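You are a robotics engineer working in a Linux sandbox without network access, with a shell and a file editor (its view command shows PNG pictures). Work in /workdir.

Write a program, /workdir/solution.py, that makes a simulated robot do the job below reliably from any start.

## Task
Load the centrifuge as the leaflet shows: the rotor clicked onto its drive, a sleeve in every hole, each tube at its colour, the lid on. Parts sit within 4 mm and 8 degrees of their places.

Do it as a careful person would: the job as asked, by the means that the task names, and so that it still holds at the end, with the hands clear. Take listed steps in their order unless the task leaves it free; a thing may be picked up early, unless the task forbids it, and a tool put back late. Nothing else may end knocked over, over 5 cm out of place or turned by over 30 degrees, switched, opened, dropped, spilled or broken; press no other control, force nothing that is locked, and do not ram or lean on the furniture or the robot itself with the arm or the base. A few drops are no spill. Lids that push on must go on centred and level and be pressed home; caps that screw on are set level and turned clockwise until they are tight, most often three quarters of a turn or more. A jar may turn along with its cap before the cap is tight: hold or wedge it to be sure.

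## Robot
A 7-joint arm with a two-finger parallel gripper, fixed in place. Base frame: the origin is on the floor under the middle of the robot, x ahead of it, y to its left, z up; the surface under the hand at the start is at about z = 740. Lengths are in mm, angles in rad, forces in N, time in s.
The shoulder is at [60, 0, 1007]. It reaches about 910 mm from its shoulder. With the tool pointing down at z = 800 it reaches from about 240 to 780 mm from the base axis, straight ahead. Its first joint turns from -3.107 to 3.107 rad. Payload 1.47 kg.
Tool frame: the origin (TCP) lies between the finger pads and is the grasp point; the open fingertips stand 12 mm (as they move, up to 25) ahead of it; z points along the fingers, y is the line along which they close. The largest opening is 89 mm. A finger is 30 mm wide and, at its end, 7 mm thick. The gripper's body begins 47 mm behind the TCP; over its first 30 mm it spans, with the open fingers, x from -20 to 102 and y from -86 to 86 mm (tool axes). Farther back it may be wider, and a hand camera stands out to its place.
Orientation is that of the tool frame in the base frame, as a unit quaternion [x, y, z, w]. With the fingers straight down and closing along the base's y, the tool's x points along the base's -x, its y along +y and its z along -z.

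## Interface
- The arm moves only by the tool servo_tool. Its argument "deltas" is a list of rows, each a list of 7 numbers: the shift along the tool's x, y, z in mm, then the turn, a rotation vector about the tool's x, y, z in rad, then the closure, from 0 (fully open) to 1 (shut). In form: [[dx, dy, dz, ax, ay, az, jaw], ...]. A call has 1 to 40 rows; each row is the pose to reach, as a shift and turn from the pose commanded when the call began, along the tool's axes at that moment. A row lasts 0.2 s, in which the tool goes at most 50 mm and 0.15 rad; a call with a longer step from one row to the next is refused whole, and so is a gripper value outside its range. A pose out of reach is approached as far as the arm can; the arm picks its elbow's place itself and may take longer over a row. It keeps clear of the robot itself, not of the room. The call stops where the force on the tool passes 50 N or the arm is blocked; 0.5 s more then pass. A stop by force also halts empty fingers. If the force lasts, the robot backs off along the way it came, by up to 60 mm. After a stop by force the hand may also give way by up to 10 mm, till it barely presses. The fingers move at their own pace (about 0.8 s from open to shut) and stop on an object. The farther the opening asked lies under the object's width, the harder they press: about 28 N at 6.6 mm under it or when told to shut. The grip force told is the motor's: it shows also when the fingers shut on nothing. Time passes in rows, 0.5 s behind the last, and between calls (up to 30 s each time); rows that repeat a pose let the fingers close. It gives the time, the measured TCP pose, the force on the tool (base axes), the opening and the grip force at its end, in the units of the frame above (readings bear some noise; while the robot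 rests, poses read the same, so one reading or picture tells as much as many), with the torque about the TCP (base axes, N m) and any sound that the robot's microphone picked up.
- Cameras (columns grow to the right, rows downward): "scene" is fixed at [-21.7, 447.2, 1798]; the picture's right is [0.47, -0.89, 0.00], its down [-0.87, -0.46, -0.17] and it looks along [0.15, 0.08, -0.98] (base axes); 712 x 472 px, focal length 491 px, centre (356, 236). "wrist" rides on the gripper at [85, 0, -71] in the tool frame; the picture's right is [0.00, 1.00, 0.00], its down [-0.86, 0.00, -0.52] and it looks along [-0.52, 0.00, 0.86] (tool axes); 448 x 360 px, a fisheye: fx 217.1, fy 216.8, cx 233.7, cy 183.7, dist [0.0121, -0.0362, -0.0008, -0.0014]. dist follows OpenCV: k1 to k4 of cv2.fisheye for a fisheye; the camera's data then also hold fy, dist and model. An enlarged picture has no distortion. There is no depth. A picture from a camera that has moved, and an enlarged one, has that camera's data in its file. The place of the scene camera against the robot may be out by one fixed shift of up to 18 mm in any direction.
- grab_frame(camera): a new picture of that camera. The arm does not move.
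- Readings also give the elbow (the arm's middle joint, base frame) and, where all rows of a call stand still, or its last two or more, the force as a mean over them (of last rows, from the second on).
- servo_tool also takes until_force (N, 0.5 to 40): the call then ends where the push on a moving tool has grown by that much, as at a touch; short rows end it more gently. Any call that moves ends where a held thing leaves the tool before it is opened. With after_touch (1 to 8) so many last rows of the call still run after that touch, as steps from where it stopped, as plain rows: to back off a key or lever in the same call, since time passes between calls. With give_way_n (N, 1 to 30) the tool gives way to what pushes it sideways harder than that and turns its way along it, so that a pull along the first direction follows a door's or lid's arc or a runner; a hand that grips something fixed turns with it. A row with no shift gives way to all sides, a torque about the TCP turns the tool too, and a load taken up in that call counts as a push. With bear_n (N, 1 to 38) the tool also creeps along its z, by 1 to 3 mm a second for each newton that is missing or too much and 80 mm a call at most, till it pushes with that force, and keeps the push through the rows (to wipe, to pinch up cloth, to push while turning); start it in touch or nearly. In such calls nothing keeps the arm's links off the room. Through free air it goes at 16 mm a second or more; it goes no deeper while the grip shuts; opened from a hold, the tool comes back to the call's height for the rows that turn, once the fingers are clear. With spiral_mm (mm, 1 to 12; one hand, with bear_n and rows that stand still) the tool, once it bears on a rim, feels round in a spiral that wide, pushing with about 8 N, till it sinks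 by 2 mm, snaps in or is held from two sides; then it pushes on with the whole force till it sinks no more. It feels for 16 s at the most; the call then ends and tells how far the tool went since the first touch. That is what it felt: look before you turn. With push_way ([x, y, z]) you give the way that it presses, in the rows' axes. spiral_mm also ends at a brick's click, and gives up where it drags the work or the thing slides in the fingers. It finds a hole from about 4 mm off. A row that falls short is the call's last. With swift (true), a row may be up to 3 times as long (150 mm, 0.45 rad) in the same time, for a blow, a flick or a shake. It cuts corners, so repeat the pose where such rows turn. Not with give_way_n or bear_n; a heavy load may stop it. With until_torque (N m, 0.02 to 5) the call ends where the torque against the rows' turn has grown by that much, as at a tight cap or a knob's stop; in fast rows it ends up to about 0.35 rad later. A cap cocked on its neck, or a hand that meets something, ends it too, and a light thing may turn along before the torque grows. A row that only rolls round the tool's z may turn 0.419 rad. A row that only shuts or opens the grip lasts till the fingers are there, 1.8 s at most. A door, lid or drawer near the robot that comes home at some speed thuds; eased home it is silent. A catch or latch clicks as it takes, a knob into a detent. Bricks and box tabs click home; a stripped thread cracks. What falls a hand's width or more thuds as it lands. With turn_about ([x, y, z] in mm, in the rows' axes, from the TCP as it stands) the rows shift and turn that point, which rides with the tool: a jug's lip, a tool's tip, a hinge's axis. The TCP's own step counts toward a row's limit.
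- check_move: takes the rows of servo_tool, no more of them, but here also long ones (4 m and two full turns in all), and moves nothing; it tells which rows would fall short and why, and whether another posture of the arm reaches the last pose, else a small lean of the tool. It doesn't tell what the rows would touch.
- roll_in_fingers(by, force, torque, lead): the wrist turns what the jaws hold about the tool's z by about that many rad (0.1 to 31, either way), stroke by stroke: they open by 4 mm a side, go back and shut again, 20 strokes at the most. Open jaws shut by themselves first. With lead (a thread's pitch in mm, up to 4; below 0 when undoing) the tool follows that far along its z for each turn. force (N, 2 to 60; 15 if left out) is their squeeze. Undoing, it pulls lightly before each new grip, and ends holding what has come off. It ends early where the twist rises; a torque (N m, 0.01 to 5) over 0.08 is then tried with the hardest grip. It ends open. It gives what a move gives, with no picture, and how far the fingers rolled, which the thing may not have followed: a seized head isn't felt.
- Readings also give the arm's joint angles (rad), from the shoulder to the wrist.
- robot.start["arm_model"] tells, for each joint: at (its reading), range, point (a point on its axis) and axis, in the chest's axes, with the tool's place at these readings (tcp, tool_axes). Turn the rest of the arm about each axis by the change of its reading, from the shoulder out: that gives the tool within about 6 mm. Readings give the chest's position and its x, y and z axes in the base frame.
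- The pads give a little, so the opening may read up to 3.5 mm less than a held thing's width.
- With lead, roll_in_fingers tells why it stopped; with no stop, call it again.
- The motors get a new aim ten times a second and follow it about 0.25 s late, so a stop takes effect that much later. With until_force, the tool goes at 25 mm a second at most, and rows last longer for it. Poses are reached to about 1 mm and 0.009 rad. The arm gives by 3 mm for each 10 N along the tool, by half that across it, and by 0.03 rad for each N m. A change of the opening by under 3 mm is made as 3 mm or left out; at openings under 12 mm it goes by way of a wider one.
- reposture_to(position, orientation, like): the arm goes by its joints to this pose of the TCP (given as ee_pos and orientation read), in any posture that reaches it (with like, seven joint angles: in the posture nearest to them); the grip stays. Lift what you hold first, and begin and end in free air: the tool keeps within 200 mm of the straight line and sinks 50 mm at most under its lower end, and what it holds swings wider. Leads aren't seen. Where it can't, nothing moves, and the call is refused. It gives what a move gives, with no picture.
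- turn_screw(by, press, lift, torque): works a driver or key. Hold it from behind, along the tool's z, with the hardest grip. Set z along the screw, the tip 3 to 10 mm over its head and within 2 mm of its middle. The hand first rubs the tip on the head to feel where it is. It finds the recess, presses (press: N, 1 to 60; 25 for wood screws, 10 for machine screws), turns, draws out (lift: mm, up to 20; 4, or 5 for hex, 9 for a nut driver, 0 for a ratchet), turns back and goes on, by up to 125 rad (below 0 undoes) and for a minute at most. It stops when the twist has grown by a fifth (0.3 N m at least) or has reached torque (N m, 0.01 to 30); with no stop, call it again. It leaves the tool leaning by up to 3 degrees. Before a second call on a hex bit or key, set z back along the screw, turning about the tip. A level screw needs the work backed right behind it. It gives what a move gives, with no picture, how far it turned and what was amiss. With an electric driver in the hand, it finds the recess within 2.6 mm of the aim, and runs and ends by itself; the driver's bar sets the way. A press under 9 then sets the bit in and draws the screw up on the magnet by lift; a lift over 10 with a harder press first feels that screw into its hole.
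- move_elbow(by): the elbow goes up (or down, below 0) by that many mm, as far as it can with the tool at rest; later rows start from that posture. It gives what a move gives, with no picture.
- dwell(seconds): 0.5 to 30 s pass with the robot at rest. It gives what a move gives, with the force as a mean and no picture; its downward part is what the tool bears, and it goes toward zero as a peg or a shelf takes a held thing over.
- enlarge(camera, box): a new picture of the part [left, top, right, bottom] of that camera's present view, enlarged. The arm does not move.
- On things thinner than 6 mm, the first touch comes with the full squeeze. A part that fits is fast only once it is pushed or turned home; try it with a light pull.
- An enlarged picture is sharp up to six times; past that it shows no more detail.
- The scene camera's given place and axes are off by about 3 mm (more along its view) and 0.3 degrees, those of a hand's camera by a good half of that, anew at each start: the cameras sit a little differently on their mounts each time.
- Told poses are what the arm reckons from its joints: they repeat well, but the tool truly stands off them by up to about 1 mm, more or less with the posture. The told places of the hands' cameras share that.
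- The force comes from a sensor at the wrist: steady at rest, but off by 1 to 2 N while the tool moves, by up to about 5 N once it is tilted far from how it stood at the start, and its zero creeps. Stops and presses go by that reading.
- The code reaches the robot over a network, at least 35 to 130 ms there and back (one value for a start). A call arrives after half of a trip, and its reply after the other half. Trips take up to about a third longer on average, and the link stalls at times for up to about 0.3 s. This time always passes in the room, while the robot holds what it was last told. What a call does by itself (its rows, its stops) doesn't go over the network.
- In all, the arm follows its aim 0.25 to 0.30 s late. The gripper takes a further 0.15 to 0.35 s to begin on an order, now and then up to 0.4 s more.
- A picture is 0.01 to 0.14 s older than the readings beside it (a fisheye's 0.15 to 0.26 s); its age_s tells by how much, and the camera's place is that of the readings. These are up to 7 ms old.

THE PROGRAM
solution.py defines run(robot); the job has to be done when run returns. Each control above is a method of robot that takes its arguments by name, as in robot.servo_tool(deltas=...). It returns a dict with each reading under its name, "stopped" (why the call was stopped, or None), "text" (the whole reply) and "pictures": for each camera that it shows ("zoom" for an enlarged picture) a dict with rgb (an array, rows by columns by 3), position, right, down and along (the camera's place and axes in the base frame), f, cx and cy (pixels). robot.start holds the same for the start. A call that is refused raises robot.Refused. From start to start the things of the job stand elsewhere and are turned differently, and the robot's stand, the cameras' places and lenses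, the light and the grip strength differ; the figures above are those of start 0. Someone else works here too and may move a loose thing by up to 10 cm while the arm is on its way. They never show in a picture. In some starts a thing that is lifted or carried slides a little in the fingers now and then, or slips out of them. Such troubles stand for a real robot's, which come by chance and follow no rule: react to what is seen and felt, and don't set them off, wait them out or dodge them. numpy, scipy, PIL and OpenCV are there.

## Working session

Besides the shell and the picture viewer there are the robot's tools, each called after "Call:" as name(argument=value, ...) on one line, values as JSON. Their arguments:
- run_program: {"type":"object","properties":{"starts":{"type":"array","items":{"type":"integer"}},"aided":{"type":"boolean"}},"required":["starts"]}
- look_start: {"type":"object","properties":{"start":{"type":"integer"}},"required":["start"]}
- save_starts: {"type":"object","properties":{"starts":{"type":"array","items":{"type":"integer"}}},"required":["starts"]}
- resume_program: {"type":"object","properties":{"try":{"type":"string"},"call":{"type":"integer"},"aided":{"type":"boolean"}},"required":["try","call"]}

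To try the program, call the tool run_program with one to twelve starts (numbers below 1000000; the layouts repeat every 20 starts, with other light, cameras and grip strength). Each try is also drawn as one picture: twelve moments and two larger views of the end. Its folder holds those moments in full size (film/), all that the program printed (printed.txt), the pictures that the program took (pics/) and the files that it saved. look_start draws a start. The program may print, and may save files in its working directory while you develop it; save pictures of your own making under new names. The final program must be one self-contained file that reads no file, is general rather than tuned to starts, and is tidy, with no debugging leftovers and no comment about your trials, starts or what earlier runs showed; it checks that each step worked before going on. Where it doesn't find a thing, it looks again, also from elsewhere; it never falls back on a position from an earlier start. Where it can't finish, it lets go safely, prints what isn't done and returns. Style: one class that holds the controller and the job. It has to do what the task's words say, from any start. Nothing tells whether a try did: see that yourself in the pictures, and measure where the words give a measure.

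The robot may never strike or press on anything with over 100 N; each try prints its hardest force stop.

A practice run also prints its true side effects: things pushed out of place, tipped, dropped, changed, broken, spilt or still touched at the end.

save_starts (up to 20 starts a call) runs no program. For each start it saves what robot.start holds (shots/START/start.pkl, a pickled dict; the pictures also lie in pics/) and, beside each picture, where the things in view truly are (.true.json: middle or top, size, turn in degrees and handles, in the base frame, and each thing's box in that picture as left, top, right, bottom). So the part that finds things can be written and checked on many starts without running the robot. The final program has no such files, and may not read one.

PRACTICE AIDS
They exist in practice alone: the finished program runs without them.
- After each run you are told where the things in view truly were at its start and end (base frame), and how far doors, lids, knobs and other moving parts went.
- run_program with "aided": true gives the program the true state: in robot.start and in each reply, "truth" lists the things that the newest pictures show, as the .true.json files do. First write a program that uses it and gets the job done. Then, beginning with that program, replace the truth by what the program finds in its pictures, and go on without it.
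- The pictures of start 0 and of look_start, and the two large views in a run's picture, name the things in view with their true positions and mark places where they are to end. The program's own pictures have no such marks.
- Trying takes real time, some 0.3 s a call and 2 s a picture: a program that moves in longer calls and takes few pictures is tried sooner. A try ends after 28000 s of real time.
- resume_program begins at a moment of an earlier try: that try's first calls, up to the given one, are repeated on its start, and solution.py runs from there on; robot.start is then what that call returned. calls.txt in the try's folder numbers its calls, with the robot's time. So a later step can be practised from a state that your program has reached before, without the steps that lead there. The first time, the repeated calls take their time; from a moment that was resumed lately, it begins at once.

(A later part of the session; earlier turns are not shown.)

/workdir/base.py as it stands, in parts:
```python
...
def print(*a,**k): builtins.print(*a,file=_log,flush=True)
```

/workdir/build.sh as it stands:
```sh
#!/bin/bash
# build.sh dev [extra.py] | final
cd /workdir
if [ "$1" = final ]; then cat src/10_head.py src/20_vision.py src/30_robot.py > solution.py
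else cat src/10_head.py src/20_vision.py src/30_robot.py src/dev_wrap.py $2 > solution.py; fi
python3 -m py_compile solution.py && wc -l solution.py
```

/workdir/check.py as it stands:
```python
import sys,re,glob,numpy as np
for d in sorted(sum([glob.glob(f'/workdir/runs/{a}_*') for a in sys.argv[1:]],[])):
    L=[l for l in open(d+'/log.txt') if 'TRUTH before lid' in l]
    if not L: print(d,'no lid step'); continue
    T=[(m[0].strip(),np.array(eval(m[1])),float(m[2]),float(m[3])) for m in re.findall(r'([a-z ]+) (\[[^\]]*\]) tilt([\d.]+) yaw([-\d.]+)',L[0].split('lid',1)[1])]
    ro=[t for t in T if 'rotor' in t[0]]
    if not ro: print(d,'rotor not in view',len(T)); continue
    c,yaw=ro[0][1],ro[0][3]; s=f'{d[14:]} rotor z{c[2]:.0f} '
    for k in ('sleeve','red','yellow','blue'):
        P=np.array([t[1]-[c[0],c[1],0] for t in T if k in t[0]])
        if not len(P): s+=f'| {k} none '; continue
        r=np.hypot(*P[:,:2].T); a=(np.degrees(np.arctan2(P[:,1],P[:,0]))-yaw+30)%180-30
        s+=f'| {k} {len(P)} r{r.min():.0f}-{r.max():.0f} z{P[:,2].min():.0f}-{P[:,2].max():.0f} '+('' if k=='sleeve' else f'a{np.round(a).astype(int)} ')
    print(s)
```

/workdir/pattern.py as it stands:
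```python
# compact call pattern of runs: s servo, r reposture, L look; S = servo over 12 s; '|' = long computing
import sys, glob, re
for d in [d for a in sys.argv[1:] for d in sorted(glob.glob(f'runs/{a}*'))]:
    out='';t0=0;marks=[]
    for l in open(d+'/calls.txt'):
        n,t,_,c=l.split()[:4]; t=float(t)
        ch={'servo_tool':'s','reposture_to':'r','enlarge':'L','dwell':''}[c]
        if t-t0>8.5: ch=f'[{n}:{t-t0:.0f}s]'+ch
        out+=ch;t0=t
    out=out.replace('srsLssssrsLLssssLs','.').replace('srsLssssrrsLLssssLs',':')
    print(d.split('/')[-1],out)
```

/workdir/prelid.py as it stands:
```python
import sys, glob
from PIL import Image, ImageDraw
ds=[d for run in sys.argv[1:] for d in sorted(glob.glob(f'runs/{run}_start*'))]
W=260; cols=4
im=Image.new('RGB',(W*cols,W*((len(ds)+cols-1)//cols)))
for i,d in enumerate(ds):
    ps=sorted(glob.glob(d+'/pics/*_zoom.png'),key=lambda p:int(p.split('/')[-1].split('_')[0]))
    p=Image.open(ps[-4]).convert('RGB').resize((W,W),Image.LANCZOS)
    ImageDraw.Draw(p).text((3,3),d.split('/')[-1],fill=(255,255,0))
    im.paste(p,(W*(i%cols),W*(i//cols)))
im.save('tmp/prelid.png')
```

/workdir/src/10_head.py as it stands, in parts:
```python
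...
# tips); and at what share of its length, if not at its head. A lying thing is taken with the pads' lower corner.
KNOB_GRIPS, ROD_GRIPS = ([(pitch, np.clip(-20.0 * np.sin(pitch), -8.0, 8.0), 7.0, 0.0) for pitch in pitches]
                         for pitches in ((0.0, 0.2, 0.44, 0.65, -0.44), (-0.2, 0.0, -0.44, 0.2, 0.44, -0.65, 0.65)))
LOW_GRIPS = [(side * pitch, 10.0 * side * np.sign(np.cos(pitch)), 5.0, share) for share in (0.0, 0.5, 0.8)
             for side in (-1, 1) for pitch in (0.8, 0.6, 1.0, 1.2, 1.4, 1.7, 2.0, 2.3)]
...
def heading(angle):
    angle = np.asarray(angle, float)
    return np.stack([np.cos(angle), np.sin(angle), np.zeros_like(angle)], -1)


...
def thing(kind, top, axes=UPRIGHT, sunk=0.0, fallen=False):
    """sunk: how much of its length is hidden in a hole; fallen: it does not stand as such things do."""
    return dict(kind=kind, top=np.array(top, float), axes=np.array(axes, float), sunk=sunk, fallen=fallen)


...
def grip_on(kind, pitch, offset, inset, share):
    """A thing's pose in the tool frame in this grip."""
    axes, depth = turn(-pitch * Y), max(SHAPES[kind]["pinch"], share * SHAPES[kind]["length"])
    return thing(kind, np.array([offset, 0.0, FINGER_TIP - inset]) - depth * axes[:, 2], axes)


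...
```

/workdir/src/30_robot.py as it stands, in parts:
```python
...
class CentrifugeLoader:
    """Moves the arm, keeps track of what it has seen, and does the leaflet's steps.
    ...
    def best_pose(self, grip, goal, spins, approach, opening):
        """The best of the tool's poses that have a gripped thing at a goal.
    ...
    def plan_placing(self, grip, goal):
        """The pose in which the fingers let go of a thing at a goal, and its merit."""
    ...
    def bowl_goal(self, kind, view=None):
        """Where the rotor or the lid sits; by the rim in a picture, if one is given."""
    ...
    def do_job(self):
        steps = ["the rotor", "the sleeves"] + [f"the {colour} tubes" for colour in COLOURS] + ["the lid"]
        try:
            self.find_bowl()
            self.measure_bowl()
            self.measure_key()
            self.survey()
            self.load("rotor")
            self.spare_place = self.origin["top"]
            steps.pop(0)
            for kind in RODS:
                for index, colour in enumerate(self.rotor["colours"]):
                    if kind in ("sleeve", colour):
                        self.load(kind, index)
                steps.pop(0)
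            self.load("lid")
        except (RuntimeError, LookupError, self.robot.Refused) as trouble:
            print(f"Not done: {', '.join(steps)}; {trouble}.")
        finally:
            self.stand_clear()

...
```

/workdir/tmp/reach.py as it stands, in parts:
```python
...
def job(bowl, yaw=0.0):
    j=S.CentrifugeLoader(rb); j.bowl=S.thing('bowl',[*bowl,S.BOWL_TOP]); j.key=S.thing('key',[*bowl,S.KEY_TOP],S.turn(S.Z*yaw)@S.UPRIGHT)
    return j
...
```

```bash
cd /workdir && cat > tmp/reach2.py <<'E'
exec(open('/workdir/tmp/reach.py').read().split('for ang in')[0])
for pitch in (0.65,0.8,0.95,1.1):
  for off in (-8,-4,0):
    g=S.grip_on('lid',pitch,off,7.0,0.0); out=[]
    for ang in (0.6,1.25):
      row=[]
      for r in (850,870,890,910,930):
        j=job(S.heading(ang-0.2)[:2]*660)
        lid=S.thing('lid',[*(S.heading(ang)[:2]*r),814])
        row.append(round(float(j.best_pose(g,lid,S.SPINS,-S.HOVER*S.UP,40.0)[0]),1))
      out.append((row, round(float(j.plan_placing(g,j.bowl_goal('lid'))[0]),1)))
    print(pitch,off,out)
E
OMP_NUM_THREADS=1 timeout 560 python3 tmp/reach2.py
```

```text
0.65 -8 [([5.2, 6.1, 2.7, -30.0, -30.0], 6.7), ([6.9, -30.0, -30.0, -30.0, -30.0], 6.9)]
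0.65 -4 [([6.1, 7.2, 4.3, -30.0, -30.0], 6.1), ([6.0, -2.8, -30.0, -30.0, -30.0], 6.4)]
0.65 0 [([6.9, 8.2, 5.4, -30.0, -30.0], 5.4), ([7.1, 0.1, -30.0, -30.0, -30.0], 5.9)]
0.8 -8 [([12.9, 6.1, 8.2, 6.1, -30.0], 16.2), ([7.2, 7.5, 1.4, -30.0, -30.0], 17.8)]
0.8 -4 [([13.4, 7.9, 3.5, 5.8, -5.2], 16.0), ([7.9, 7.9, 3.0, -30.0, -30.0], 17.6)]
0.8 0 [([13.9, 8.5, 3.2, 5.4, -1.6], 15.7), ([8.6, 7.5, 4.4, -30.0, -30.0], 17.5)]
0.95 -8 [([6.5, -3.8, -30.0, -30.0, 2.5], 14.7), ([-5.1, 0.1, -1.3, -2.4, -30.0], 17.4)]
0.95 -4 [([6.9, -2.8, -30.0, -30.0, 1.7], 14.5), ([-8.3, 0.4, -1.0, -0.7, -30.0], 17.2)]
0.95 0 [([7.2, -1.9, -30.0, -30.0, 1.4], 14.2), ([-30.0, -1.8, -1.5, 0.6, -30.0], 17.1)]
1.1 -8 [([-30.0, -30.0, -30.0, -30.0, -30.0], 13.2), ([-30.0, -30.0, -30.0, -0.6, -30.0], 16.9)]
1.1 -4 [([-30.0, -30.0, -30.0, -30.0, -30.0], 13.0), ([-30.0, -30.0, -30.0, -0.9, -30.0], 16.7)]
1.1 0 [([-6.4, -30.0, -30.0, -30.0, -30.0], 12.8), ([-30.0, -30.0, -30.0, -1.2, -30.0], 16.6)]
```

```bash
cd /workdir && python3 - <<'E'
import re
p='src/10_head.py'; s=open(p).read()
old='''KNOB_GRIPS, ROD_GRIPS = ([(pitch, np.clip(-20.0 * np.sin(pitch), -8.0, 8.0), 7.0, 0.0) for pitch in pitches]
                         for pitches in ((0.0, 0.2, 0.44, 0.65, -0.44), (-0.2, 0.0, -0.44, 0.2, 0.44, -0.65, 0.65)))
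'''
new='''KNOB_PITCHES, ROD_PITCHES = (0.0, 0.2, 0.44, 0.65, -0.44, 0.8), (-0.2, 0.0, -0.44, 0.2, 0.44, -0.65, 0.65)
KNOB_GRIPS, ROD_GRIPS = ([(pitch, np.clip(-20.0 * np.sin(pitch), -8.0, 8.0), 7.0, 0.0) for pitch in pitches]
                         for pitches in (KNOB_PITCHES, ROD_PITCHES))
'''
assert old in s; open(p,'w').write(s.replace(old,new))
p='src/30_robot.py'; s=open(p).read()
old='        except (RuntimeError, LookupError, self.robot.Refused) as trouble:\n'
assert old in s; open(p,'w').write(s.replace(old,'        except Exception as trouble:\n'))
E
cat > tmp/steep.py <<'E'

_plan_grasp = CentrifugeLoader.plan_grasp
_ALL = list(KNOB_GRIPS)
def _steep(self, part, goal=None):
    KNOB_GRIPS[:] = _ALL[-1:] if part["kind"] == "lid" else _ALL
    return _plan_grasp(self, part, goal)
CentrifugeLoader.plan_grasp = _steep
E
./build.sh dev tmp/steep.py; cat sumlog.sh
```

```text
1462 solution.py
#!/bin/bash
# sumlog.sh NNN : troubles of a run
cd /workdir; for d in runs/$1_*; do echo "== $d $(grep -m1 LOOSE $d/log.txt | cut -c1-50) $(grep END $d/log.txt) spirals $(grep -c bear_n $d/log.txt) refused $(grep -c REFUSED $d/log.txt)"; grep -nE "TROUBLE|Error|thud" $d/log.txt | sed 's/  */ /g' | cut -c1-170 | head -${2:-8}; done
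```

Call:
run_program(starts=[2,12], aided=true)

```text
start 2: the program ran to its end; ended at 498 s after 354 calls; force stops 0; side effects: none; picture: runs/039_start2/film.png
truly, at the start (base frame, mm): tube sleeve middle [287.0, 402.0, 771.0], turned -14.0 degrees; red sample tube middle [554.0, 524.0, 785.0], turned -45.0 degrees; tube sleeve middle [399.0, 362.0, 771.0], turned -161.0 degrees; yellow sample tube middle [488.0, 523.0, 785.0], turned -45.0 degrees; tube sleeve middle [404.0, 276.0, 771.0], turned 34.0 degrees; blue sample tube middle [553.0, 457.0, 785.0], turned -45.0 degrees; tube sleeve middle [454.0, 489.0, 775.0], turned -45.0 degrees; red sample tube middle [520.0, 490.0, 785.0], turned -45.0 degrees; tube sleeve middle [486.0, 456.0, 775.0], turned -45.0 degrees; yellow sample tube middle [587.0, 491.0, 785.0], turned -45.0 degrees; tube sleeve middle [460.0, 328.0, 771.0], turned -149.0 degrees; blue sample tube middle [522.0, 556.0, 785.0], turned -45.0 degrees; centrifuge lid middle [269.0, 799.0, 777.0], turned -45.0 degrees; centrifuge rotor middle [106.0, 660.0, 761.0], turned -146.0 degrees; tin lid middle [636.0, 226.0, 757.0], turned -45.0 degrees; centrifuge tube rack middle [503.0, 473.0, 755.0], turned -45.0 degrees
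truly, at the end (base frame, mm): centrifuge lid middle [332.0, 581.0, 882.0], turned -60.0 degrees; bench centrifuge middle [332.0, 580.0, 796.0], turned -45.0 degrees; centrifuge tube rack middle [503.0, 473.0, 755.0], turned -45.0 degrees; leaflet middle [592.0, 793.0, 873.0], turned -48.0 degrees

start 12: the program ran to its end; ended at 543 s after 351 calls; force stops 0; side effects: none; picture: runs/039_start12/film.png
truly, at the start (base frame, mm): tube sleeve middle [453.0, 217.0, 771.0], turned 145.0 degrees; red sample tube middle [690.0, 84.0, 785.0], turned -87.0 degrees; tube sleeve middle [437.0, 119.0, 771.0], turned -42.0 degrees; yellow sample tube middle [640.0, 128.0, 785.0], turned -87.0 degrees; tube sleeve middle [490.0, 57.0, 771.0], turned -11.0 degrees; blue sample tube middle [645.0, 36.0, 785.0], turned -87.0 degrees; tube sleeve middle [592.0, 126.0, 775.0], turned -87.0 degrees; red sample tube middle [642.0, 82.0, 785.0], turned -87.0 degrees; tube sleeve middle [594.0, 80.0, 775.0], turned -87.0 degrees; yellow sample tube middle [693.0, 38.0, 785.0], turned -87.0 degrees; tube sleeve middle [597.0, 34.0, 775.0], turned -87.0 degrees; blue sample tube middle [688.0, 130.0, 785.0], turned -87.0 degrees; centrifuge lid middle [694.0, 490.0, 777.0], turned 91.0 degrees; centrifuge rotor middle [479.0, 486.0, 761.0], turned -95.0 degrees; tin lid middle [560.0, -190.0, 757.0], turned -90.0 degrees; centrifuge tube rack middle [618.0, 81.0, 755.0], turned -87.0 degrees
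truly, at the end (base frame, mm): centrifuge lid middle [595.0, 276.0, 882.0], turned 76.0 degrees; bench centrifuge middle [595.0, 275.0, 796.0], turned -90.0 degrees; centrifuge tube rack middle [618.0, 81.0, 755.0], turned -87.0 degrees; leaflet middle [953.0, 298.0, 873.0], turned -92.0 degrees
```

```bash
cd /workdir && ./build.sh final && cp solution.py keep/v5.py && awk 'length>120' solution.py; diff keep/v4.py keep/v5.py; ./sumlog.sh 039; python3 check.py 039 | cut -c1-260; tail -22 runs/039_start2/log.txt | cut -c1-200
```

```text
1350 solution.py
55a56
> KNOB_PITCHES, ROD_PITCHES = (0.0, 0.2, 0.44, 0.65, -0.44, 0.8), (-0.2, 0.0, -0.44, 0.2, 0.44, -0.65, 0.65)
57c58
<                          for pitches in ((0.0, 0.2, 0.44, 0.65, -0.44), (-0.2, 0.0, -0.44, 0.2, 0.44, -0.65, 0.65)))
---
>                          for pitches in (KNOB_PITCHES, ROD_PITCHES))
1330c1331
<         except (RuntimeError, LookupError, self.robot.Refused) as trouble:
---
>         except Exception as trouble:
== runs/039_start12      LOOSE 14 camera_error [-1.9 -0.9  2.4] bowl <  END t 543.3 calls 349 spirals 4 refused 2
== runs/039_start2      LOOSE 14 camera_error [-0.8  0.5  0.2] bowl <  END t 498.0 calls 347 spirals 4 refused 7
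484: !!!!!! TROUBLE the arm found no way there
039_start12 rotor z836 | sleeve 6 r57-58 z830-831 | red 2 r52-52 z842-842 a[0 0] | yellow 2 r52-52 z842-842 a[60 60] | blue 2 r51-52 z842-842 a[120 119] 
039_start2 rotor z836 | sleeve 6 r57-58 z830-831 | red 2 r51-52 z842-842 a[0 0] | yellow 2 r52-53 z842-842 a[59 60] | blue 2 r52-52 z842-842 a[120 120] 
   put_on_lid()
     plan_placing(<lid [-2.3  0.  12.1] ax[-72   0  69]>, <lid [331.4 580.6 919. ] ax[   0    0 -100]>) -> (14.05, [325.3 577.  929. ], z[ 62  36 -69]x30) [0.0s]
     #336 repos t=483.4 p=[325.7, 576.3, 1003.7] F=[0.8, 0.8, 0.5] w=25.9    q[ 123   21    2  192 -100   60  146] dq0.02
     #337 servo t=484.4 p=[324.7, 577.1, 958.2] F=[0.8, 1.0, 0.3] w=25.9   
     measure_held()
       fit((pic339), <lid [330.9 580.7 948.2] ax[   0    0 -100]>) -> <lid [330.9 581.  947.6] ax[  -1    0 -100] s=0.93> [0.0s]
       fit((pic339), <lid [330.9 580.7 948.2] ax[   0    0 -100]>) -> <lid [330.9 581.  947.6] ax[  -1    0 -100] s=0.93> [0.0s]
      -> pic339
     HELD lid shift [ 0.1 -0.5  0.9] turn [ 0.1 -0.3  0.1] pitch -46
     #340 servo t=486.5 p=[326.3, 576.2, 959.0] F=[1.8, 0.4, 0.9] w=25.9   
     #341 servo t=489.7 p=[325.8, 577.1, 928.9] F=[0.7, -1.6, 11.7] w=25.9 {'until_force': 18.0}  
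     #342 servo t=492.2 p=[325.8, 577.1, 928.9] F=[1.0, 0.9, 2.0] w=33.3   
     #343 servo t=493.4 p=[325.3, 576.2, 964.8] F=[0.9, 0.8, 1.4] w=33.3   
   confirm(lid, None)
     #344 repos t=496.0 p=[319.0, 553.4, 1030.4] F=[0.0, -0.1, 0.3] w=33.3    q[113  49   0 119   0 145   0] dq0.00
     measure_seat(lid, None)
       fit((pic346), <lid [331.4 580.6 919. ] ax[   0    0 -100]>) -> <lid [331.5 581.3 919.1] ax[   0    1 -100] s=0.78> [0.0s]
       fit((pic346), <lid [331.4 580.6 919. ] ax[   0    0 -100]>) -> <lid [330.2 578.6 911. ] ax[  -1   -2 -100] s=0.65> [0.0s]
      -> <lid [331.5 581.3 919.1] ax[   0    1 -100] off=0.8 s=0.78>
    -> True
 #347 servo t=498.0 p=[318.8, 553.4, 1029.1] F=[0.1, 0.1, 0.4] w=33.3   
 END t 498.0 calls 347
```

Call:
run_program(starts=[500,501,502,503,504,505,506,507,508,509], aided=false)

```text
start 500: the program ran to its end; ended at 473 s after 344 calls; force stops 0; side effects: none; picture: runs/040_start500/film.png
truly, at the start (base frame, mm): tube sleeve middle [83.0, 431.0, 771.0], turned 155.0 degrees; red sample tube middle [394.0, 480.0, 785.0], turned -52.0 degrees; tube sleeve middle [211.0, 362.0, 771.0], turned 30.0 degrees; yellow sample tube middle [328.0, 487.0, 785.0], turned -52.0 degrees; tube sleeve middle [189.0, 314.0, 771.0], turned -136.0 degrees; blue sample tube middle [384.0, 414.0, 785.0], turned -52.0 degrees; tube sleeve middle [290.0, 458.0, 775.0], turned -52.0 degrees; red sample tube middle [356.0, 451.0, 785.0], turned -52.0 degrees; tube sleeve middle [318.0, 421.0, 775.0], turned -52.0 degrees; yellow sample tube middle [422.0, 444.0, 785.0], turned -52.0 degrees; tube sleeve middle [346.0, 385.0, 775.0], turned -52.0 degrees; blue sample tube middle [366.0, 516.0, 785.0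], turned -52.0 degrees; centrifuge lid middle [112.0, 808.0, 777.0], turned -48.0 degrees; centrifuge rotor middle [-45.0, 658.0, 761.0], turned -132.0 degrees; centrifuge tube rack middle [337.0, 436.0, 755.0], turned -52.0 degrees; bench centrifuge middle [191.0, 580.0, 796.0], turned -45.0 degrees
truly, at the end (base frame, mm): centrifuge lid middle [191.0, 581.0, 882.0], turned -48.0 degrees; bench centrifuge middle [191.0, 580.0, 796.0], turned -45.0 degrees; centrifuge tube rack middle [337.0, 436.0, 755.0], turned -52.0 degrees; leaflet middle [407.0, 860.0, 873.0], turned -50.0 degrees

start 501: the program ran to its end; ended at 462 s after 344 calls; force stops 0; side effects: none; picture: runs/040_start501/film.png
truly, at the start (base frame, mm): tube sleeve middle [179.0, 389.0, 771.0], turned 16.0 degrees; red sample tube middle [507.0, 450.0, 785.0], turned -45.0 degrees; tube sleeve middle [259.0, 351.0, 771.0], turned -169.0 degrees; yellow sample tube middle [440.0, 449.0, 785.0], turned -45.0 degrees; tube sleeve middle [388.0, 255.0, 771.0], turned -141.0 degrees; blue sample tube middle [505.0, 384.0, 785.0], turned -45.0 degrees; tube sleeve middle [406.0, 415.0, 775.0], turned -45.0 degrees; red sample tube middle [473.0, 416.0, 785.0], turned -45.0 degrees; tube sleeve middle [439.0, 382.0, 775.0], turned -45.0 degrees; yellow sample tube middle [539.0, 417.0, 785.0], turned -45.0 degrees; tube sleeve middle [471.0, 350.0, 775.0], turned -45.0 degrees; blue sample tube middle [474.0, 483.0, 785.0], turned -45.0 degrees; centrifuge lid middle [212.0, 765.0, 777.0], turned -40.0 degrees; centrifuge rotor middle [52.0, 608.0, 761.0], turned -50.0 degrees; tin lid middle [601.0, 191.0, 757.0], turned -45.0 degrees
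truly, at the end (base frame, mm): centrifuge lid middle [297.0, 545.0, 882.0], turned -40.0 degrees; bench centrifuge middle [297.0, 544.0, 796.0], turned -45.0 degrees; centrifuge tube rack middle [454.0, 398.0, 755.0], turned -45.0 degrees; leaflet middle [521.0, 840.0, 873.0], turned -46.0 degrees

start 502: the program ran to its end; ended at 483 s after 368 calls; force stops 0; side effects: none; picture: runs/040_start502/film.png
truly, at the start (base frame, mm): tube sleeve middle [287.0, 402.0, 771.0], turned -14.0 degrees; red sample tube middle [554.0, 524.0, 785.0], turned -45.0 degrees; tube sleeve middle [399.0, 362.0, 771.0], turned -161.0 degrees; yellow sample tube middle [488.0, 523.0, 785.0], turned -45.0 degrees; tube sleeve middle [404.0, 276.0, 771.0], turned 34.0 degrees; blue sample tube middle [553.0, 457.0, 785.0], turned -45.0 degrees; tube sleeve middle [454.0, 489.0, 775.0], turned -45.0 degrees; red sample tube middle [520.0, 490.0, 785.0], turned -45.0 degrees; tube sleeve middle [486.0, 456.0, 775.0], turned -45.0 degrees; yellow sample tube middle [587.0, 491.0, 785.0], turned -45.0 degrees; tube sleeve middle [460.0, 328.0, 771.0], turned -149.0 degrees; blue sample tube middle [522.0, 556.0, 785.0], turned -45.0 degrees; centrifuge lid middle [269.0, 799.0, 777.0], turned -45.0 degrees; centrifuge rotor middle [106.0, 660.0, 761.0], turned -146.0 degrees; centrifuge tube rack middle [503.0, 473.0, 755.0], turned -45.0 degrees; bench centrifuge middle [332.0, 580.0, 796.0], turned -45.0 degrees
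truly, at the end (base frame, mm): centrifuge lid middle [333.0, 580.0, 882.0], turned -58.0 degrees; bench centrifuge middle [332.0, 580.0, 796.0], turned -45.0 degrees; centrifuge tube rack middle [503.0, 472.0, 755.0], turned -45.0 degrees; leaflet middle [592.0, 793.0, 873.0], turned -48.0 degrees

start 503: the program ran to its end; ended at 514 s after 361 calls; force stops 0; side effects: none; picture: runs/040_start503/film.png
truly, at the start (base frame, mm): tube sleeve middle [273.0, 309.0, 771.0], turned -135.0 degrees; red sample tube middle [498.0, 453.0, 785.0], turned -46.0 degrees; tube sleeve middle [364.0, 280.0, 771.0], turned 82.0 degrees; yellow sample tube middle [431.0, 453.0, 785.0], turned -46.0 degrees; tube sleeve middle [383.0, 204.0, 771.0], turned -33.0 degrees; blue sample tube middle [495.0, 387.0, 785.0], turned -46.0 degrees; tube sleeve middle [396.0, 420.0, 775.0], turned -46.0 degrees; red sample tube middle [463.0, 420.0, 785.0], turned -46.0 degrees; tube sleeve middle [428.0, 387.0, 775.0], turned -46.0 degrees; yellow sample tube middle [529.0, 420.0, 785.0], turned -46.0 degrees; tube sleeve middle [460.0, 354.0, 775.0], turned -46.0 degrees; blue sample tube middle [466.0, 486.0, 785.0], turned -46.0 degrees; centrifuge lid middle [216.0, 767.0, 777.0], turned 130.0 degrees; centrifuge rotor middle [60.0, 613.0, 761.0], turned -49.0 degrees; black banana plug middle [-41.0, 686.0, 747.0], turned -45.0 degrees
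truly, at the end (base frame, mm): centrifuge lid middle [297.0, 545.0, 882.0], turned 131.0 degrees; bench centrifuge middle [297.0, 544.0, 796.0], turned -45.0 degrees; centrifuge tube rack middle [445.0, 403.0, 755.0], turned -46.0 degrees; leaflet middle [574.0, 770.0, 873.0], turned -46.0 degrees

start 504: the program ran to its end; ended at 479 s after 343 calls; force stops 0; side effects: none; picture: runs/040_start504/film.png
truly, at the start (base frame, mm): tube sleeve middle [86.0, 436.0, 771.0], turned 60.0 degrees; red sample tube middle [408.0, 517.0, 785.0], turned -39.0 degrees; tube sleeve middle [226.0, 342.0, 771.0], turned -140.0 degrees; yellow sample tube middle [342.0, 509.0, 785.0], turned -39.0 degrees; tube sleeve middle [353.0, 376.0, 775.0], turned -39.0 degrees; blue sample tube middle [414.0, 451.0, 785.0], turned -39.0 degrees; tube sleeve middle [312.0, 472.0, 775.0], turned -39.0 degrees; red sample tube middle [378.0, 480.0, 785.0], turned -39.0 degrees; tube sleeve middle [348.0, 443.0, 775.0], turned -39.0 degrees; yellow sample tube middle [444.0, 488.0, 785.0], turned -39.0 degrees; tube sleeve middle [383.0, 414.0, 775.0], turned -39.0 degrees; blue sample tube middle [372.0, 546.0, 785.0], turned -39.0 degrees; centrifuge lid middle [127.0, 799.0, 777.0], turned -45.0 degrees; centrifuge rotor middle [-15.0, 650.0, 761.0], turned 132.0 degrees; bench centrifuge middle [191.0, 580.0, 796.0], turned -45.0 degrees; centrifuge tube rack middle [363.0, 461.0, 755.0], turned -39.0 degrees
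truly, at the end (base frame, mm): centrifuge lid middle [192.0, 580.0, 882.0], turned -45.0 degrees; bench centrifuge middle [191.0, 580.0, 796.0], turned -45.0 degrees; centrifuge tube rack middle [363.0, 461.0, 755.0], turned -39.0 degrees; leaflet middle [367.0, 864.0, 873.0], turned -47.0 degrees

start 505: the program ran to its end; ended at 540 s after 377 calls; force stops 0; side effects: none; picture: runs/040_start505/film.png
truly, at the start (base frame, mm): tube sleeve middle [237.0, 420.0, 771.0], turned -80.0 degrees; red sample tube middle [527.0, 489.0, 785.0], turned -49.0 degrees; tube sleeve middle [418.0, 394.0, 775.0], turned -49.0 degrees; yellow sample tube middle [461.0, 492.0, 785.0], turned -49.0 degrees; tube sleeve middle [317.0, 345.0, 771.0], turned -84.0 degrees; blue sample tube middle [521.0, 422.0, 785.0], turned -49.0 degrees; tube sleeve middle [424.0, 461.0, 775.0], turned -49.0 degrees; red sample tube middle [491.0, 457.0, 785.0], turned -49.0 degrees; tube sleeve middle [455.0, 426.0, 775.0], turned -49.0 degrees; yellow sample tube middle [557.0, 454.0, 785.0], turned -49.0 degrees; tube sleeve middle [485.0, 391.0, 775.0], turned -49.0 degrees; blue sample tube middle [497.0, 523.0, 785.0], turned -49.0 degrees; centrifuge lid middle [260.0, 797.0, 777.0], turned -43.0 degrees; centrifuge rotor middle [96.0, 653.0, 761.0], turned -30.0 degrees
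truly, at the end (base frame, mm): centrifuge lid middle [332.0, 580.0, 882.0], turned -59.0 degrees; bench centrifuge middle [332.0, 580.0, 796.0], turned -45.0 degrees; centrifuge tube rack middle [472.0, 441.0, 755.0], turned -49.0 degrees; leaflet middle [576.0, 824.0, 873.0], turned -51.0 degrees

start 506: the program ran to its end; ended at 520 s after 356 calls; force stops 0; side effects: none; picture: runs/040_start506/film.png
truly, at the start (base frame, mm): tube sleeve middle [300.0, 104.0, 771.0], turned 128.0 degrees; red sample tube middle [563.0, -144.0, 785.0], turned -94.0 degrees; tube sleeve middle [355.0, -63.0, 771.0], turned 11.0 degrees; yellow sample tube middle [518.0, -95.0, 785.0], turned -94.0 degrees; tube sleeve middle [416.0, -180.0, 775.0], turned -94.0 degrees; blue sample tube middle [512.0, -186.0, 785.0], turned -94.0 degrees; tube sleeve middle [470.0, -91.0, 775.0], turned -94.0 degrees; red sample tube middle [515.0, -140.0, 785.0], turned -94.0 degrees; tube sleeve middle [467.0, -137.0, 775.0], turned -94.0 degrees; yellow sample tube middle [560.0, -190.0, 785.0], turned -94.0 degrees; tube sleeve middle [464.0, -183.0, 775.0], turned -94.0 degrees; blue sample tube middle [566.0, -98.0, 785.0], turned -94.0 degrees; centrifuge lid middle [629.0, 289.0, 777.0], turned -97.0 degrees; centrifuge rotor middle [392.0, 299.0, 761.0], turned -102.0 degrees; centrifuge tube rack middle [491.0, -139.0, 755.0], turned -94.0 degrees; bench centrifuge middle [495.0, 75.0, 796.0], turned -90.0 degrees
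truly, at the end (base frame, mm): centrifuge lid middle [496.0, 75.0, 882.0], turned -97.0 degrees; bench centrifuge middle [495.0, 75.0, 796.0], turned -90.0 degrees; centrifuge tube rack middle [489.0, -139.0, 755.0], turned -94.0 degrees; leaflet middle [855.0, 118.0, 873.0], turned -90.0 degrees

start 507: the program ran to its end; ended at 468 s after 343 calls; force stops 0; side effects: none; picture: runs/040_start507/film.png
truly, at the start (base frame, mm): tube sleeve middle [233.0, 378.0, 771.0], turned -105.0 degrees; red sample tube middle [556.0, 447.0, 785.0], turned -52.0 degrees; tube sleeve middle [385.0, 317.0, 771.0], turned -16.0 degrees; yellow sample tube middle [489.0, 453.0, 785.0], turned -52.0 degrees; tube sleeve middle [298.0, 297.0, 771.0], turned 37.0 degrees; blue sample tube middle [546.0, 381.0, 785.0], turned -52.0 degrees; tube sleeve middle [452.0, 423.0, 775.0], turned -52.0 degrees; red sample tube middle [518.0, 417.0, 785.0], turned -52.0 degrees; tube sleeve middle [480.0, 387.0, 775.0], turned -52.0 degrees; yellow sample tube middle [584.0, 411.0, 785.0], turned -52.0 degrees; tube sleeve middle [509.0, 351.0, 775.0], turned -52.0 degrees; blue sample tube middle [527.0, 483.0, 785.0], turned -52.0 degrees; centrifuge lid middle [235.0, 726.0, 777.0], turned -50.0 degrees; centrifuge rotor middle [79.0, 578.0, 761.0], turned -42.0 degrees; centrifuge tube rack middle [499.0, 402.0, 755.0], turned -52.0 degrees; bench centrifuge middle [332.0, 509.0, 796.0], turned -45.0 degrees
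truly, at the end (base frame, mm): centrifuge lid middle [333.0, 510.0, 882.0], turned -49.0 degrees; bench centrifuge middle [332.0, 509.0, 796.0], turned -45.0 degrees; centrifuge tube rack middle [498.0, 402.0, 755.0], turned -51.0 degrees; leaflet middle [560.0, 781.0, 873.0], turned -48.0 degrees

start 508: the program ran to its end; ended at 492 s after 354 calls; force stops 0; side effects: none; picture: runs/040_start508/film.png
truly, at the start (base frame, mm): tube sleeve middle [403.0, 400.0, 771.0], turned 55.0 degrees; red sample tube middle [413.0, 609.0, 785.0], turned 3.0 degrees; tube sleeve middle [419.0, 465.0, 775.0], turned 3.0 degrees; yellow sample tube middle [369.0, 559.0, 785.0], turned 3.0 degrees; tube sleeve middle [460.0, 402.0, 771.0], turned 168.0 degrees; blue sample tube middle [461.0, 564.0, 785.0], turned 3.0 degrees; tube sleeve middle [371.0, 511.0, 775.0], turned 3.0 degrees; red sample tube middle [415.0, 561.0, 785.0], turned 3.0 degrees; tube sleeve middle [417.0, 513.0, 775.0], turned 3.0 degrees; yellow sample tube middle [459.0, 611.0, 785.0], turned 3.0 degrees; tube sleeve middle [515.0, 523.0, 771.0], turned -36.0 degrees; blue sample tube middle [367.0, 607.0, 785.0], turned 3.0 degrees; centrifuge lid middle [8.0, 664.0, 777.0], turned 1.0 degrees; centrifuge rotor middle [5.0, 420.0, 761.0], turned -5.0 degrees; black banana plug middle [-114.0, 407.0, 747.0], turned 0.0 degrees; black banana plug middle [-158.0, 407.0, 747.0], turned 0.0 degrees
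truly, at the end (base frame, mm): centrifuge lid middle [225.0, 546.0, 882.0], turned 1.0 degrees; bench centrifuge middle [225.0, 545.0, 796.0], turned 0.0 degrees; centrifuge tube rack middle [415.0, 536.0, 755.0], turned 3.0 degrees; leaflet middle [164.0, 908.0, 873.0], turned -2.0 degrees; black banana plug middle [-114.0, 407.0, 747.0], turned 0.0 degrees

start 509: the program ran to its end; ended at 506 s after 355 calls; force stops 0; side effects: none; picture: runs/040_start509/film.png
truly, at the start (base frame, mm): tube sleeve middle [255.0, 25.0, 771.0], turned -124.0 degrees; red sample tube middle [514.0, -31.0, 785.0], turned -88.0 degrees; tube sleeve middle [302.0, 105.0, 771.0], turned 170.0 degrees; yellow sample tube middle [464.0, 14.0, 785.0], turned -88.0 degrees; tube sleeve middle [273.0, -57.0, 771.0], turned 34.0 degrees; blue sample tube middle [467.0, -78.0, 785.0], turned -88.0 degrees; tube sleeve middle [416.0, 12.0, 775.0], turned -88.0 degrees; red sample tube middle [466.0, -32.0, 785.0], turned -88.0 degrees; tube sleeve middle [418.0, -34.0, 775.0], turned -88.0 degrees; yellow sample tube middle [515.0, -77.0, 785.0], turned -88.0 degrees; tube sleeve middle [419.0, -80.0, 775.0], turned -88.0 degrees; blue sample tube middle [512.0, 15.0, 785.0], turned -88.0 degrees; centrifuge lid middle [540.0, 403.0, 777.0], turned -87.0 degrees; centrifuge rotor middle [328.0, 383.0, 761.0], turned 179.0 degrees; centrifuge tube rack middle [442.0, -33.0, 755.0], turned -88.0 degrees; tin lid middle [410.0, -290.0, 757.0], turned -90.0 degrees
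truly, at the end (base frame, mm): centrifuge lid middle [445.0, 176.0, 882.0], turned -87.0 degrees; bench centrifuge middle [445.0, 175.0, 796.0], turned -90.0 degrees; centrifuge tube rack middle [441.0, -33.0, 755.0], turned -88.0 degrees; leaflet middle [783.0, 258.0, 873.0], turned -93.0 degrees
```

```bash
cd /workdir; cat runs/040_start*/printed.txt; python3 prelid.py 040; python3 pattern.py 040 | sed 's/srsLsssssrsLLssssLs/,/g; s/^\(040_start...\) rLrLrLrLrLrLrLrLrL/\1 /'
```

```text
040_start500 rLrLsrsLssssrsLsssssssssrL.rsLsssssrsLLssssL.,,rsLsssssrsLLssssL,.....srsLssssrsLssssrLs
040_start501 rLrLsrsLssssrsLsssssssssrL.rsLssssrsLLssssL,.......,.srsLsssssrsLssssrLs
040_start502 rLrLsrsLssssrLsrsLssssrssLsssssssssrL.rsLssssrsLLssssLsrsLssssrrsLLssssL..rsLssssrsLLssssLs.:.srsLssssrsLLsLLssssLssrsLssssrrrsLLssssLs.srsLssssssrsLssssrLs
040_start503 rLrLsrsLssssrsLsss[50:19s]ssssssssrL.rsLssssrsLLssssL,.,.....:,srsLssssrLsrsLsssssrsLssssrLs
040_start504 rLrLsrsLssssrsLsssssssssrL.rsLssssrsLLssssL,.........srsLsssssrsLssssrLs
040_start505 rLrLsrsLssssrLsrsLsssssrssLsssssssssrLsrsLssssrsLLssssLrL.rsLsssssrrrsLLsLLssssL...rsLssssrsLLssssLs..srsLssssrrrsLLssssLssrsLssssrrrsLLssssLs,srsLsssssrsLssssrLs
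040_start506 rLrLsrsLssssrsLsssssssssssrLsrsLsssssrsLLssssL..srsLssssrsLLsss[145:23s]ssssLss...srsLssssrsLLsLLssssLs..,,srsLssssrsLssssrLs
040_start507 rLrLsrsLssssrsLssssssssrL.rsLssssrsLLssssL....,..,,.srsLssssrsLssssrLs
040_start508 rsLrLrLrLrLrLrLrLrLrLrLsrsLssssrsLssssssssrLsrsLssssrsLLssssLrL.srsLssssrssLLsssssLs..srsLssssrrrsLLssssL....:.srsLsssssrsLssssrLs
040_start509 rLrLsrsLssssrsLsssssssssssrL.rsLsssssrsLLssssL.srsLsssssrsLLsssssssLs,rsLsssssrsLLssssLs,,,,,,srsLssssrsLssssrLs
```

View /workdir/tmp/prelid.png

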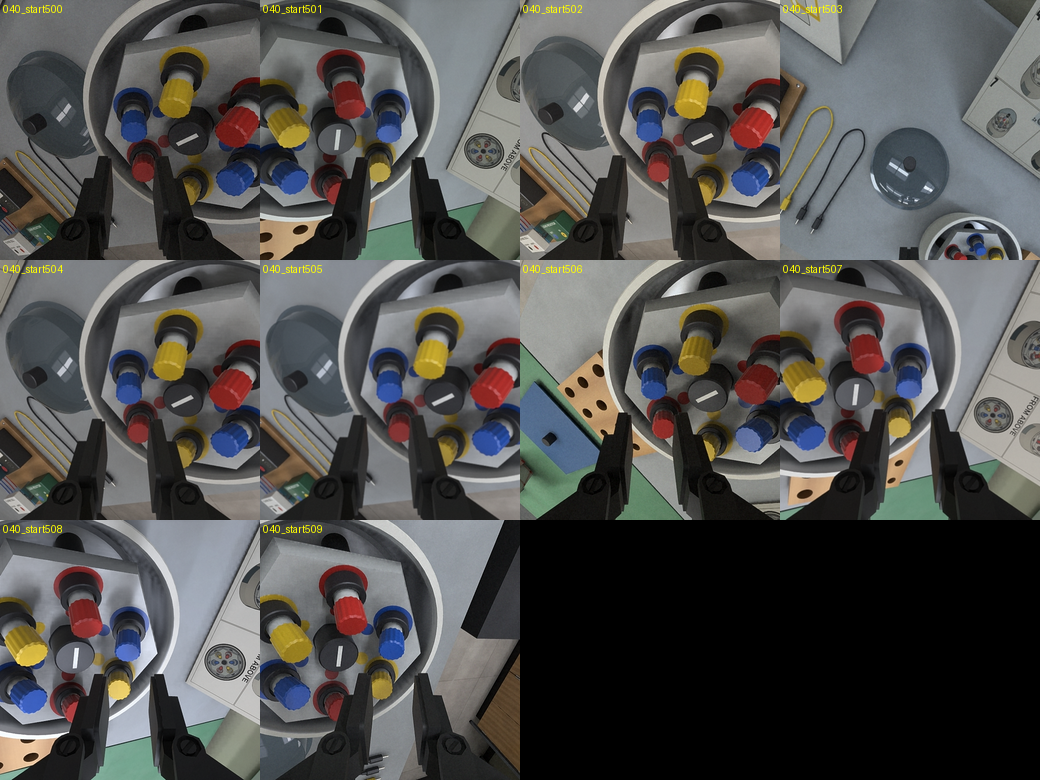

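```bash
cd /workdir
cat > tmp/rotor_only.py <<'E'

_load = CentrifugeLoader.load
def _only(self, kind, index=None):
    if kind != "rotor":
        raise LookupError("practice stop")
    return _load(self, kind, index)
CentrifugeLoader.load = _only
E
./build.sh dev tmp/rotor_only.py; for d in runs/0{17,18,19,20,21,22,23,28,39}_start*; do [ -f $d/log.txt ] && echo "$(basename $d) $(grep -m1 'HELD rotor' $d/log.txt | sed 's/  */ /g') | $(grep -m1 'HELD lid' $d/log.txt | sed 's/  */ /g')"; done | cut -c1-190 | sed 's/HELD //g' | head -50
```

```text
1462 solution.py
017_start10  rotor shift [-0. -0.2 -0.1] turn [-0.1 0. -0.2] pitch 0 |  lid shift [-0.8 0. 1.2] turn [ 0.3 0.5 -0.1] pitch -11
017_start4  rotor shift [ 0.1 -0.1 0.2] turn [ 0.2 0. -0. ] pitch -0 |  lid shift [-0.8 -0.1 2.6] turn [0.1 0.2 0.1] pitch -37
017_start5  rotor shift [ 0. 0.3 -0.1] turn [ 0. 0.1 -0.1] pitch -0 |  lid shift [-1.4 -0.6 1.9] turn [-0. 0.7 0. ] pitch -37
017_start6  rotor shift [-0.3 0.7 0.4] turn [-0. -0.2 -0. ] pitch -0 |  lid shift [-0. -0.3 0.7] turn [-0. 0.1 0. ] pitch 0
017_start8  rotor shift [ 0.2 -0.4 -0.1] turn [-0. -0.2 -0. ] pitch -0 |  lid shift [-0.2 0.2 0.8] turn [ 0.1 -0.1 -0. ] pitch 0
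017_start9  rotor shift [-0.1 1. -0. ] turn [-0.3 0.2 -0. ] pitch 0 |  lid shift [-1.1 -0.1 0.5] turn [0.1 0.3 0. ] pitch -0
018_start11  rotor shift [0.1 0.8 0. ] turn [ 0. -0.1 0. ] pitch -0 |  lid shift [-0.8 0.1 1.1] turn [-0.2 0.4 -0. ] pitch -11
018_start15  rotor shift [ 1.2 -0.8 -0.4] turn [-0.5 -0.1 -0.1] pitch -0 |  lid shift [-0.6 -0.4 2.4] turn [0. 0.4 0. ] pitch -37
018_start16  rotor shift [-0. 0.7 0.3] turn [ 0.4 -0.1 0. ] pitch -0 |  lid shift [-0.4 0.3 1.3] turn [-0. 0.4 -0. ] pitch -11
018_start18  rotor shift [-0.1 0.1 -0.2] turn [ 0.1 -0.2 0. ] pitch 0 |  lid shift [-0.7 -0.1 2.3] turn [0. 0.4 0. ] pitch -37
018_start19  rotor shift [-0.4 1.2 -0.3] turn [0.2 0.3 0.1] pitch -0 |  lid shift [-0.7 0.7 1.3] turn [-0.4 0.6 -0.1] pitch -11
018_start34  rotor shift [ 0. -0.3 0.4] turn [-0.1 0. -0.1] pitch -0 |  lid shift [-0.9 -0.1 2.5] turn [0.1 0.4 0.1] pitch -37
019_start11  | 
020_start101  rotor shift [0.2 0.8 0.3] turn [ 0.2 -0.2 0. ] pitch -0 |  lid shift [-0.6 0.5 1.4] turn [-0.3 0.1 -0.1] pitch -25
020_start102  rotor shift [-0.7 -1.1 0.2] turn [-0.3 -0.3 -0. ] pitch 0 |  lid shift [-0.6 -0.7 2.2] turn [0.1 0. 0.1] pitch -37
020_start103  rotor shift [0.1 0.2 0.1] turn [-0.1 -0.3 -0.1] pitch 0 |  lid shift [-0.6 0.6 2. ] turn [-0.3 0.5 -0.2] pitch -25
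020_start107  rotor shift [-0.1 0.4 0.1] turn [ 0. 0.1 -0.1] pitch -0 |  lid shift [-1.4 0.6 2.2] turn [-0.2 1.1 -0.1] pitch -25
020_start113  rotor shift [-0.3 0.8 0.2] turn [0.1 0.2 0. ] pitch -0 |  lid shift [-1.3 0.1 0.2] turn [-0.1 0.9 0. ] pitch 0
020_start117  rotor shift [ 0.1 0.4 -0.2] turn [-0.2 0.1 -0.1] pitch -0 |  lid shift [-0.5 0.3 0.7] turn [-0.4 0. 0. ] pitch 0
020_start120  rotor shift [-0.4 0.3 -0.3] turn [0.2 0. 0. ] pitch -0 | 
020_start25  rotor shift [0.2 0.7 0.1] turn [-0.2 -0.1 -0.1] pitch -0 |  lid shift [-0.2 0.3 2.5] turn [-0.1 0.4 -0.1] pitch -37
020_start30  rotor shift [-0.3 -0.1 0.1] turn [ 0.1 0. -0.1] pitch -0 |  lid shift [-0.6 -0.3 1. ] turn [-0.1 0.3 -0. ] pitch -12
020_start32  rotor shift [ 0.2 -0.3 0.2] turn [-0.1 -0.1 0. ] pitch 0 |  lid shift [-0.3 0.1 2.9] turn [0.1 0.1 0.1] pitch -37
020_start39  rotor shift [ 0.3 -0.5 0.3] turn [ 0.1 -0.1 0. ] pitch 0 |  lid shift [-0.7 0.3 1.3] turn [0.1 0.3 0. ] pitch -12
020_start52  rotor shift [-0.2 -0.3 0. ] turn [ 0.3 -0. -0. ] pitch -0 |  lid shift [-0.8 -0.2 3.1] turn [0.3 0.3 0.1] pitch -37
021_start32  | 
022_start107  | 
023_start41  rotor shift [ 0.2 -0.1 -0. ] turn [-0.2 0.2 -0. ] pitch 0 | 
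023_start46  rotor shift [ 0.2 -0.7 0.1] turn [-0.2 -0. -0. ] pitch 0 | 
023_start48  rotor shift [-0.1 0.6 -0.4] turn [0.4 0.2 0.1] pitch -0 | 
023_start57  rotor shift [ 0.5 -1. -0.3] turn [ 0.4 -0. 0.1] pitch 0 | 
028_start2  rotor shift [-1.2 -0.6 -0.1] turn [0. 0.1 0.1] pitch -0 |  lid shift [-0.7 -0.5 2.4] turn [0.2 0.3 0.3] pitch -38
028_start7  rotor shift [ 0.2 0. -0.1] turn [ 0.3 -0.1 -0. ] pitch 0 |  lid shift [-1.5 -0.2 2.3] turn [0.2 1.1 0.2] pitch -25
039_start12  rotor shift [ 0.2 0.9 -0.1] turn [ 0.3 0.1 -0.1] pitch -0 |  lid shift [0. 0.1 1. ] turn [ 0.2 -0.3 0.1] pitch -46
039_start2  rotor shift [-1. -0.5 -0.1] turn [-0.1 -0. 0.1] pitch 0 |  lid shift [ 0.1 -0.5 0.9] turn [ 0.1 -0.3 0.1] pitch -46
```

Call:
run_program(starts=[502,505], aided=true)

```text
start 502: the program ran to its end; ended at 108 s after 71 calls; force stops 0; side effects: none; picture: runs/041_start502/film.png
truly, at the start (base frame, mm): tube sleeve middle [287.0, 402.0, 771.0], turned -14.0 degrees; red sample tube middle [554.0, 524.0, 785.0], turned -45.0 degrees; tube sleeve middle [399.0, 362.0, 771.0], turned -161.0 degrees; yellow sample tube middle [488.0, 523.0, 785.0], turned -45.0 degrees; tube sleeve middle [404.0, 276.0, 771.0], turned 34.0 degrees; blue sample tube middle [553.0, 457.0, 785.0], turned -45.0 degrees; tube sleeve middle [454.0, 489.0, 775.0], turned -45.0 degrees; red sample tube middle [520.0, 490.0, 785.0], turned -45.0 degrees; tube sleeve middle [486.0, 456.0, 775.0], turned -45.0 degrees; yellow sample tube middle [587.0, 491.0, 785.0], turned -45.0 degrees; tube sleeve middle [460.0, 328.0, 771.0], turned -149.0 degrees; blue sample tube middle [522.0, 556.0, 785.0], turned -45.0 degrees; centrifuge lid middle [269.0, 799.0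, 777.0], turned -45.0 degrees; centrifuge rotor middle [106.0, 660.0, 761.0], turned -146.0 degrees; centrifuge tube rack middle [503.0, 473.0, 755.0], turned -45.0 degrees; bench centrifuge middle [332.0, 580.0, 796.0], turned -45.0 degrees
truly, at the end (base frame, mm): tube sleeve middle [287.0, 402.0, 771.0], turned -14.0 degrees; red sample tube middle [554.0, 524.0, 785.0], turned -45.0 degrees; tube sleeve middle [399.0, 362.0, 771.0], turned -161.0 degrees; yellow sample tube middle [488.0, 523.0, 785.0], turned -45.0 degrees; tube sleeve middle [404.0, 276.0, 771.0], turned 34.0 degrees; blue sample tube middle [553.0, 457.0, 785.0], turned -45.0 degrees; tube sleeve middle [454.0, 489.0, 775.0], turned -45.0 degrees; red sample tube middle [520.0, 490.0, 785.0], turned -45.0 degrees; tube sleeve middle [486.0, 456.0, 775.0], turned -45.0 degrees; yellow sample tube middle [587.0, 491.0, 785.0], turned -45.0 degrees; tube sleeve middle [460.0, 328.0, 771.0], turned -149.0 degrees; blue sample tube middle [522.0, 556.0, 785.0], turned -45.0 degrees; centrifuge lid middle [269.0, 799.0, 777.0], turned -45.0 degrees; centrifuge rotor middle [332.0, 580.0, 836.0], turned 135.0 degrees; bench centrifuge middle [332.0, 580.0, 796.0], turned -45.0 degrees; centrifuge tube rack middle [503.0, 473.0, 755.0], turned -45.0 degrees
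Not done: the sleeves, the red tubes, the yellow tubes, the blue tubes, the lid; practice stop.

start 505: the program ran to its end; ended at 102 s after 63 calls; force stops 0; side effects: none; picture: runs/041_start505/film.png
truly, at the start (base frame, mm): tube sleeve middle [237.0, 420.0, 771.0], turned -80.0 degrees; red sample tube middle [527.0, 489.0, 785.0], turned -49.0 degrees; tube sleeve middle [418.0, 394.0, 775.0], turned -49.0 degrees; yellow sample tube middle [461.0, 492.0, 785.0], turned -49.0 degrees; tube sleeve middle [317.0, 345.0, 771.0], turned -84.0 degrees; blue sample tube middle [521.0, 422.0, 785.0], turned -49.0 degrees; tube sleeve middle [424.0, 461.0, 775.0], turned -49.0 degrees; red sample tube middle [491.0, 457.0, 785.0], turned -49.0 degrees; tube sleeve middle [455.0, 426.0, 775.0], turned -49.0 degrees; yellow sample tube middle [557.0, 454.0, 785.0], turned -49.0 degrees; tube sleeve middle [485.0, 391.0, 775.0], turned -49.0 degrees; blue sample tube middle [497.0, 523.0, 785.0], turned -49.0 degrees; centrifuge lid middle [260.0, 797.0, 777.0], turned -43.0 degrees; centrifuge rotor middle [96.0, 653.0, 761.0], turned -30.0 degrees
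truly, at the end (base frame, mm): tube sleeve middle [237.0, 420.0, 771.0], turned -80.0 degrees; red sample tube middle [527.0, 489.0, 785.0], turned -49.0 degrees; tube sleeve middle [418.0, 394.0, 775.0], turned -49.0 degrees; yellow sample tube middle [461.0, 492.0, 785.0], turned -49.0 degrees; tube sleeve middle [317.0, 345.0, 771.0], turned -84.0 degrees; blue sample tube middle [521.0, 422.0, 785.0], turned -49.0 degrees; tube sleeve middle [424.0, 461.0, 775.0], turned -49.0 degrees; red sample tube middle [491.0, 457.0, 785.0], turned -49.0 degrees; tube sleeve middle [455.0, 426.0, 775.0], turned -49.0 degrees; yellow sample tube middle [557.0, 454.0, 785.0], turned -49.0 degrees; tube sleeve middle [485.0, 391.0, 775.0], turned -49.0 degrees; blue sample tube middle [497.0, 523.0, 785.0], turned -49.0 degrees; centrifuge lid middle [260.0, 797.0, 777.0], turned -43.0 degrees; centrifuge rotor middle [332.0, 580.0, 836.0], turned -45.0 degrees; bench centrifuge middle [332.0, 580.0, 796.0], turned -45.0 degrees; centrifuge tube rack middle [473.0, 442.0, 755.0], turned -49.0 degrees
Not done: the sleeves, the red tubes, the yellow tubes, the blue tubes, the lid; practice stop.
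```

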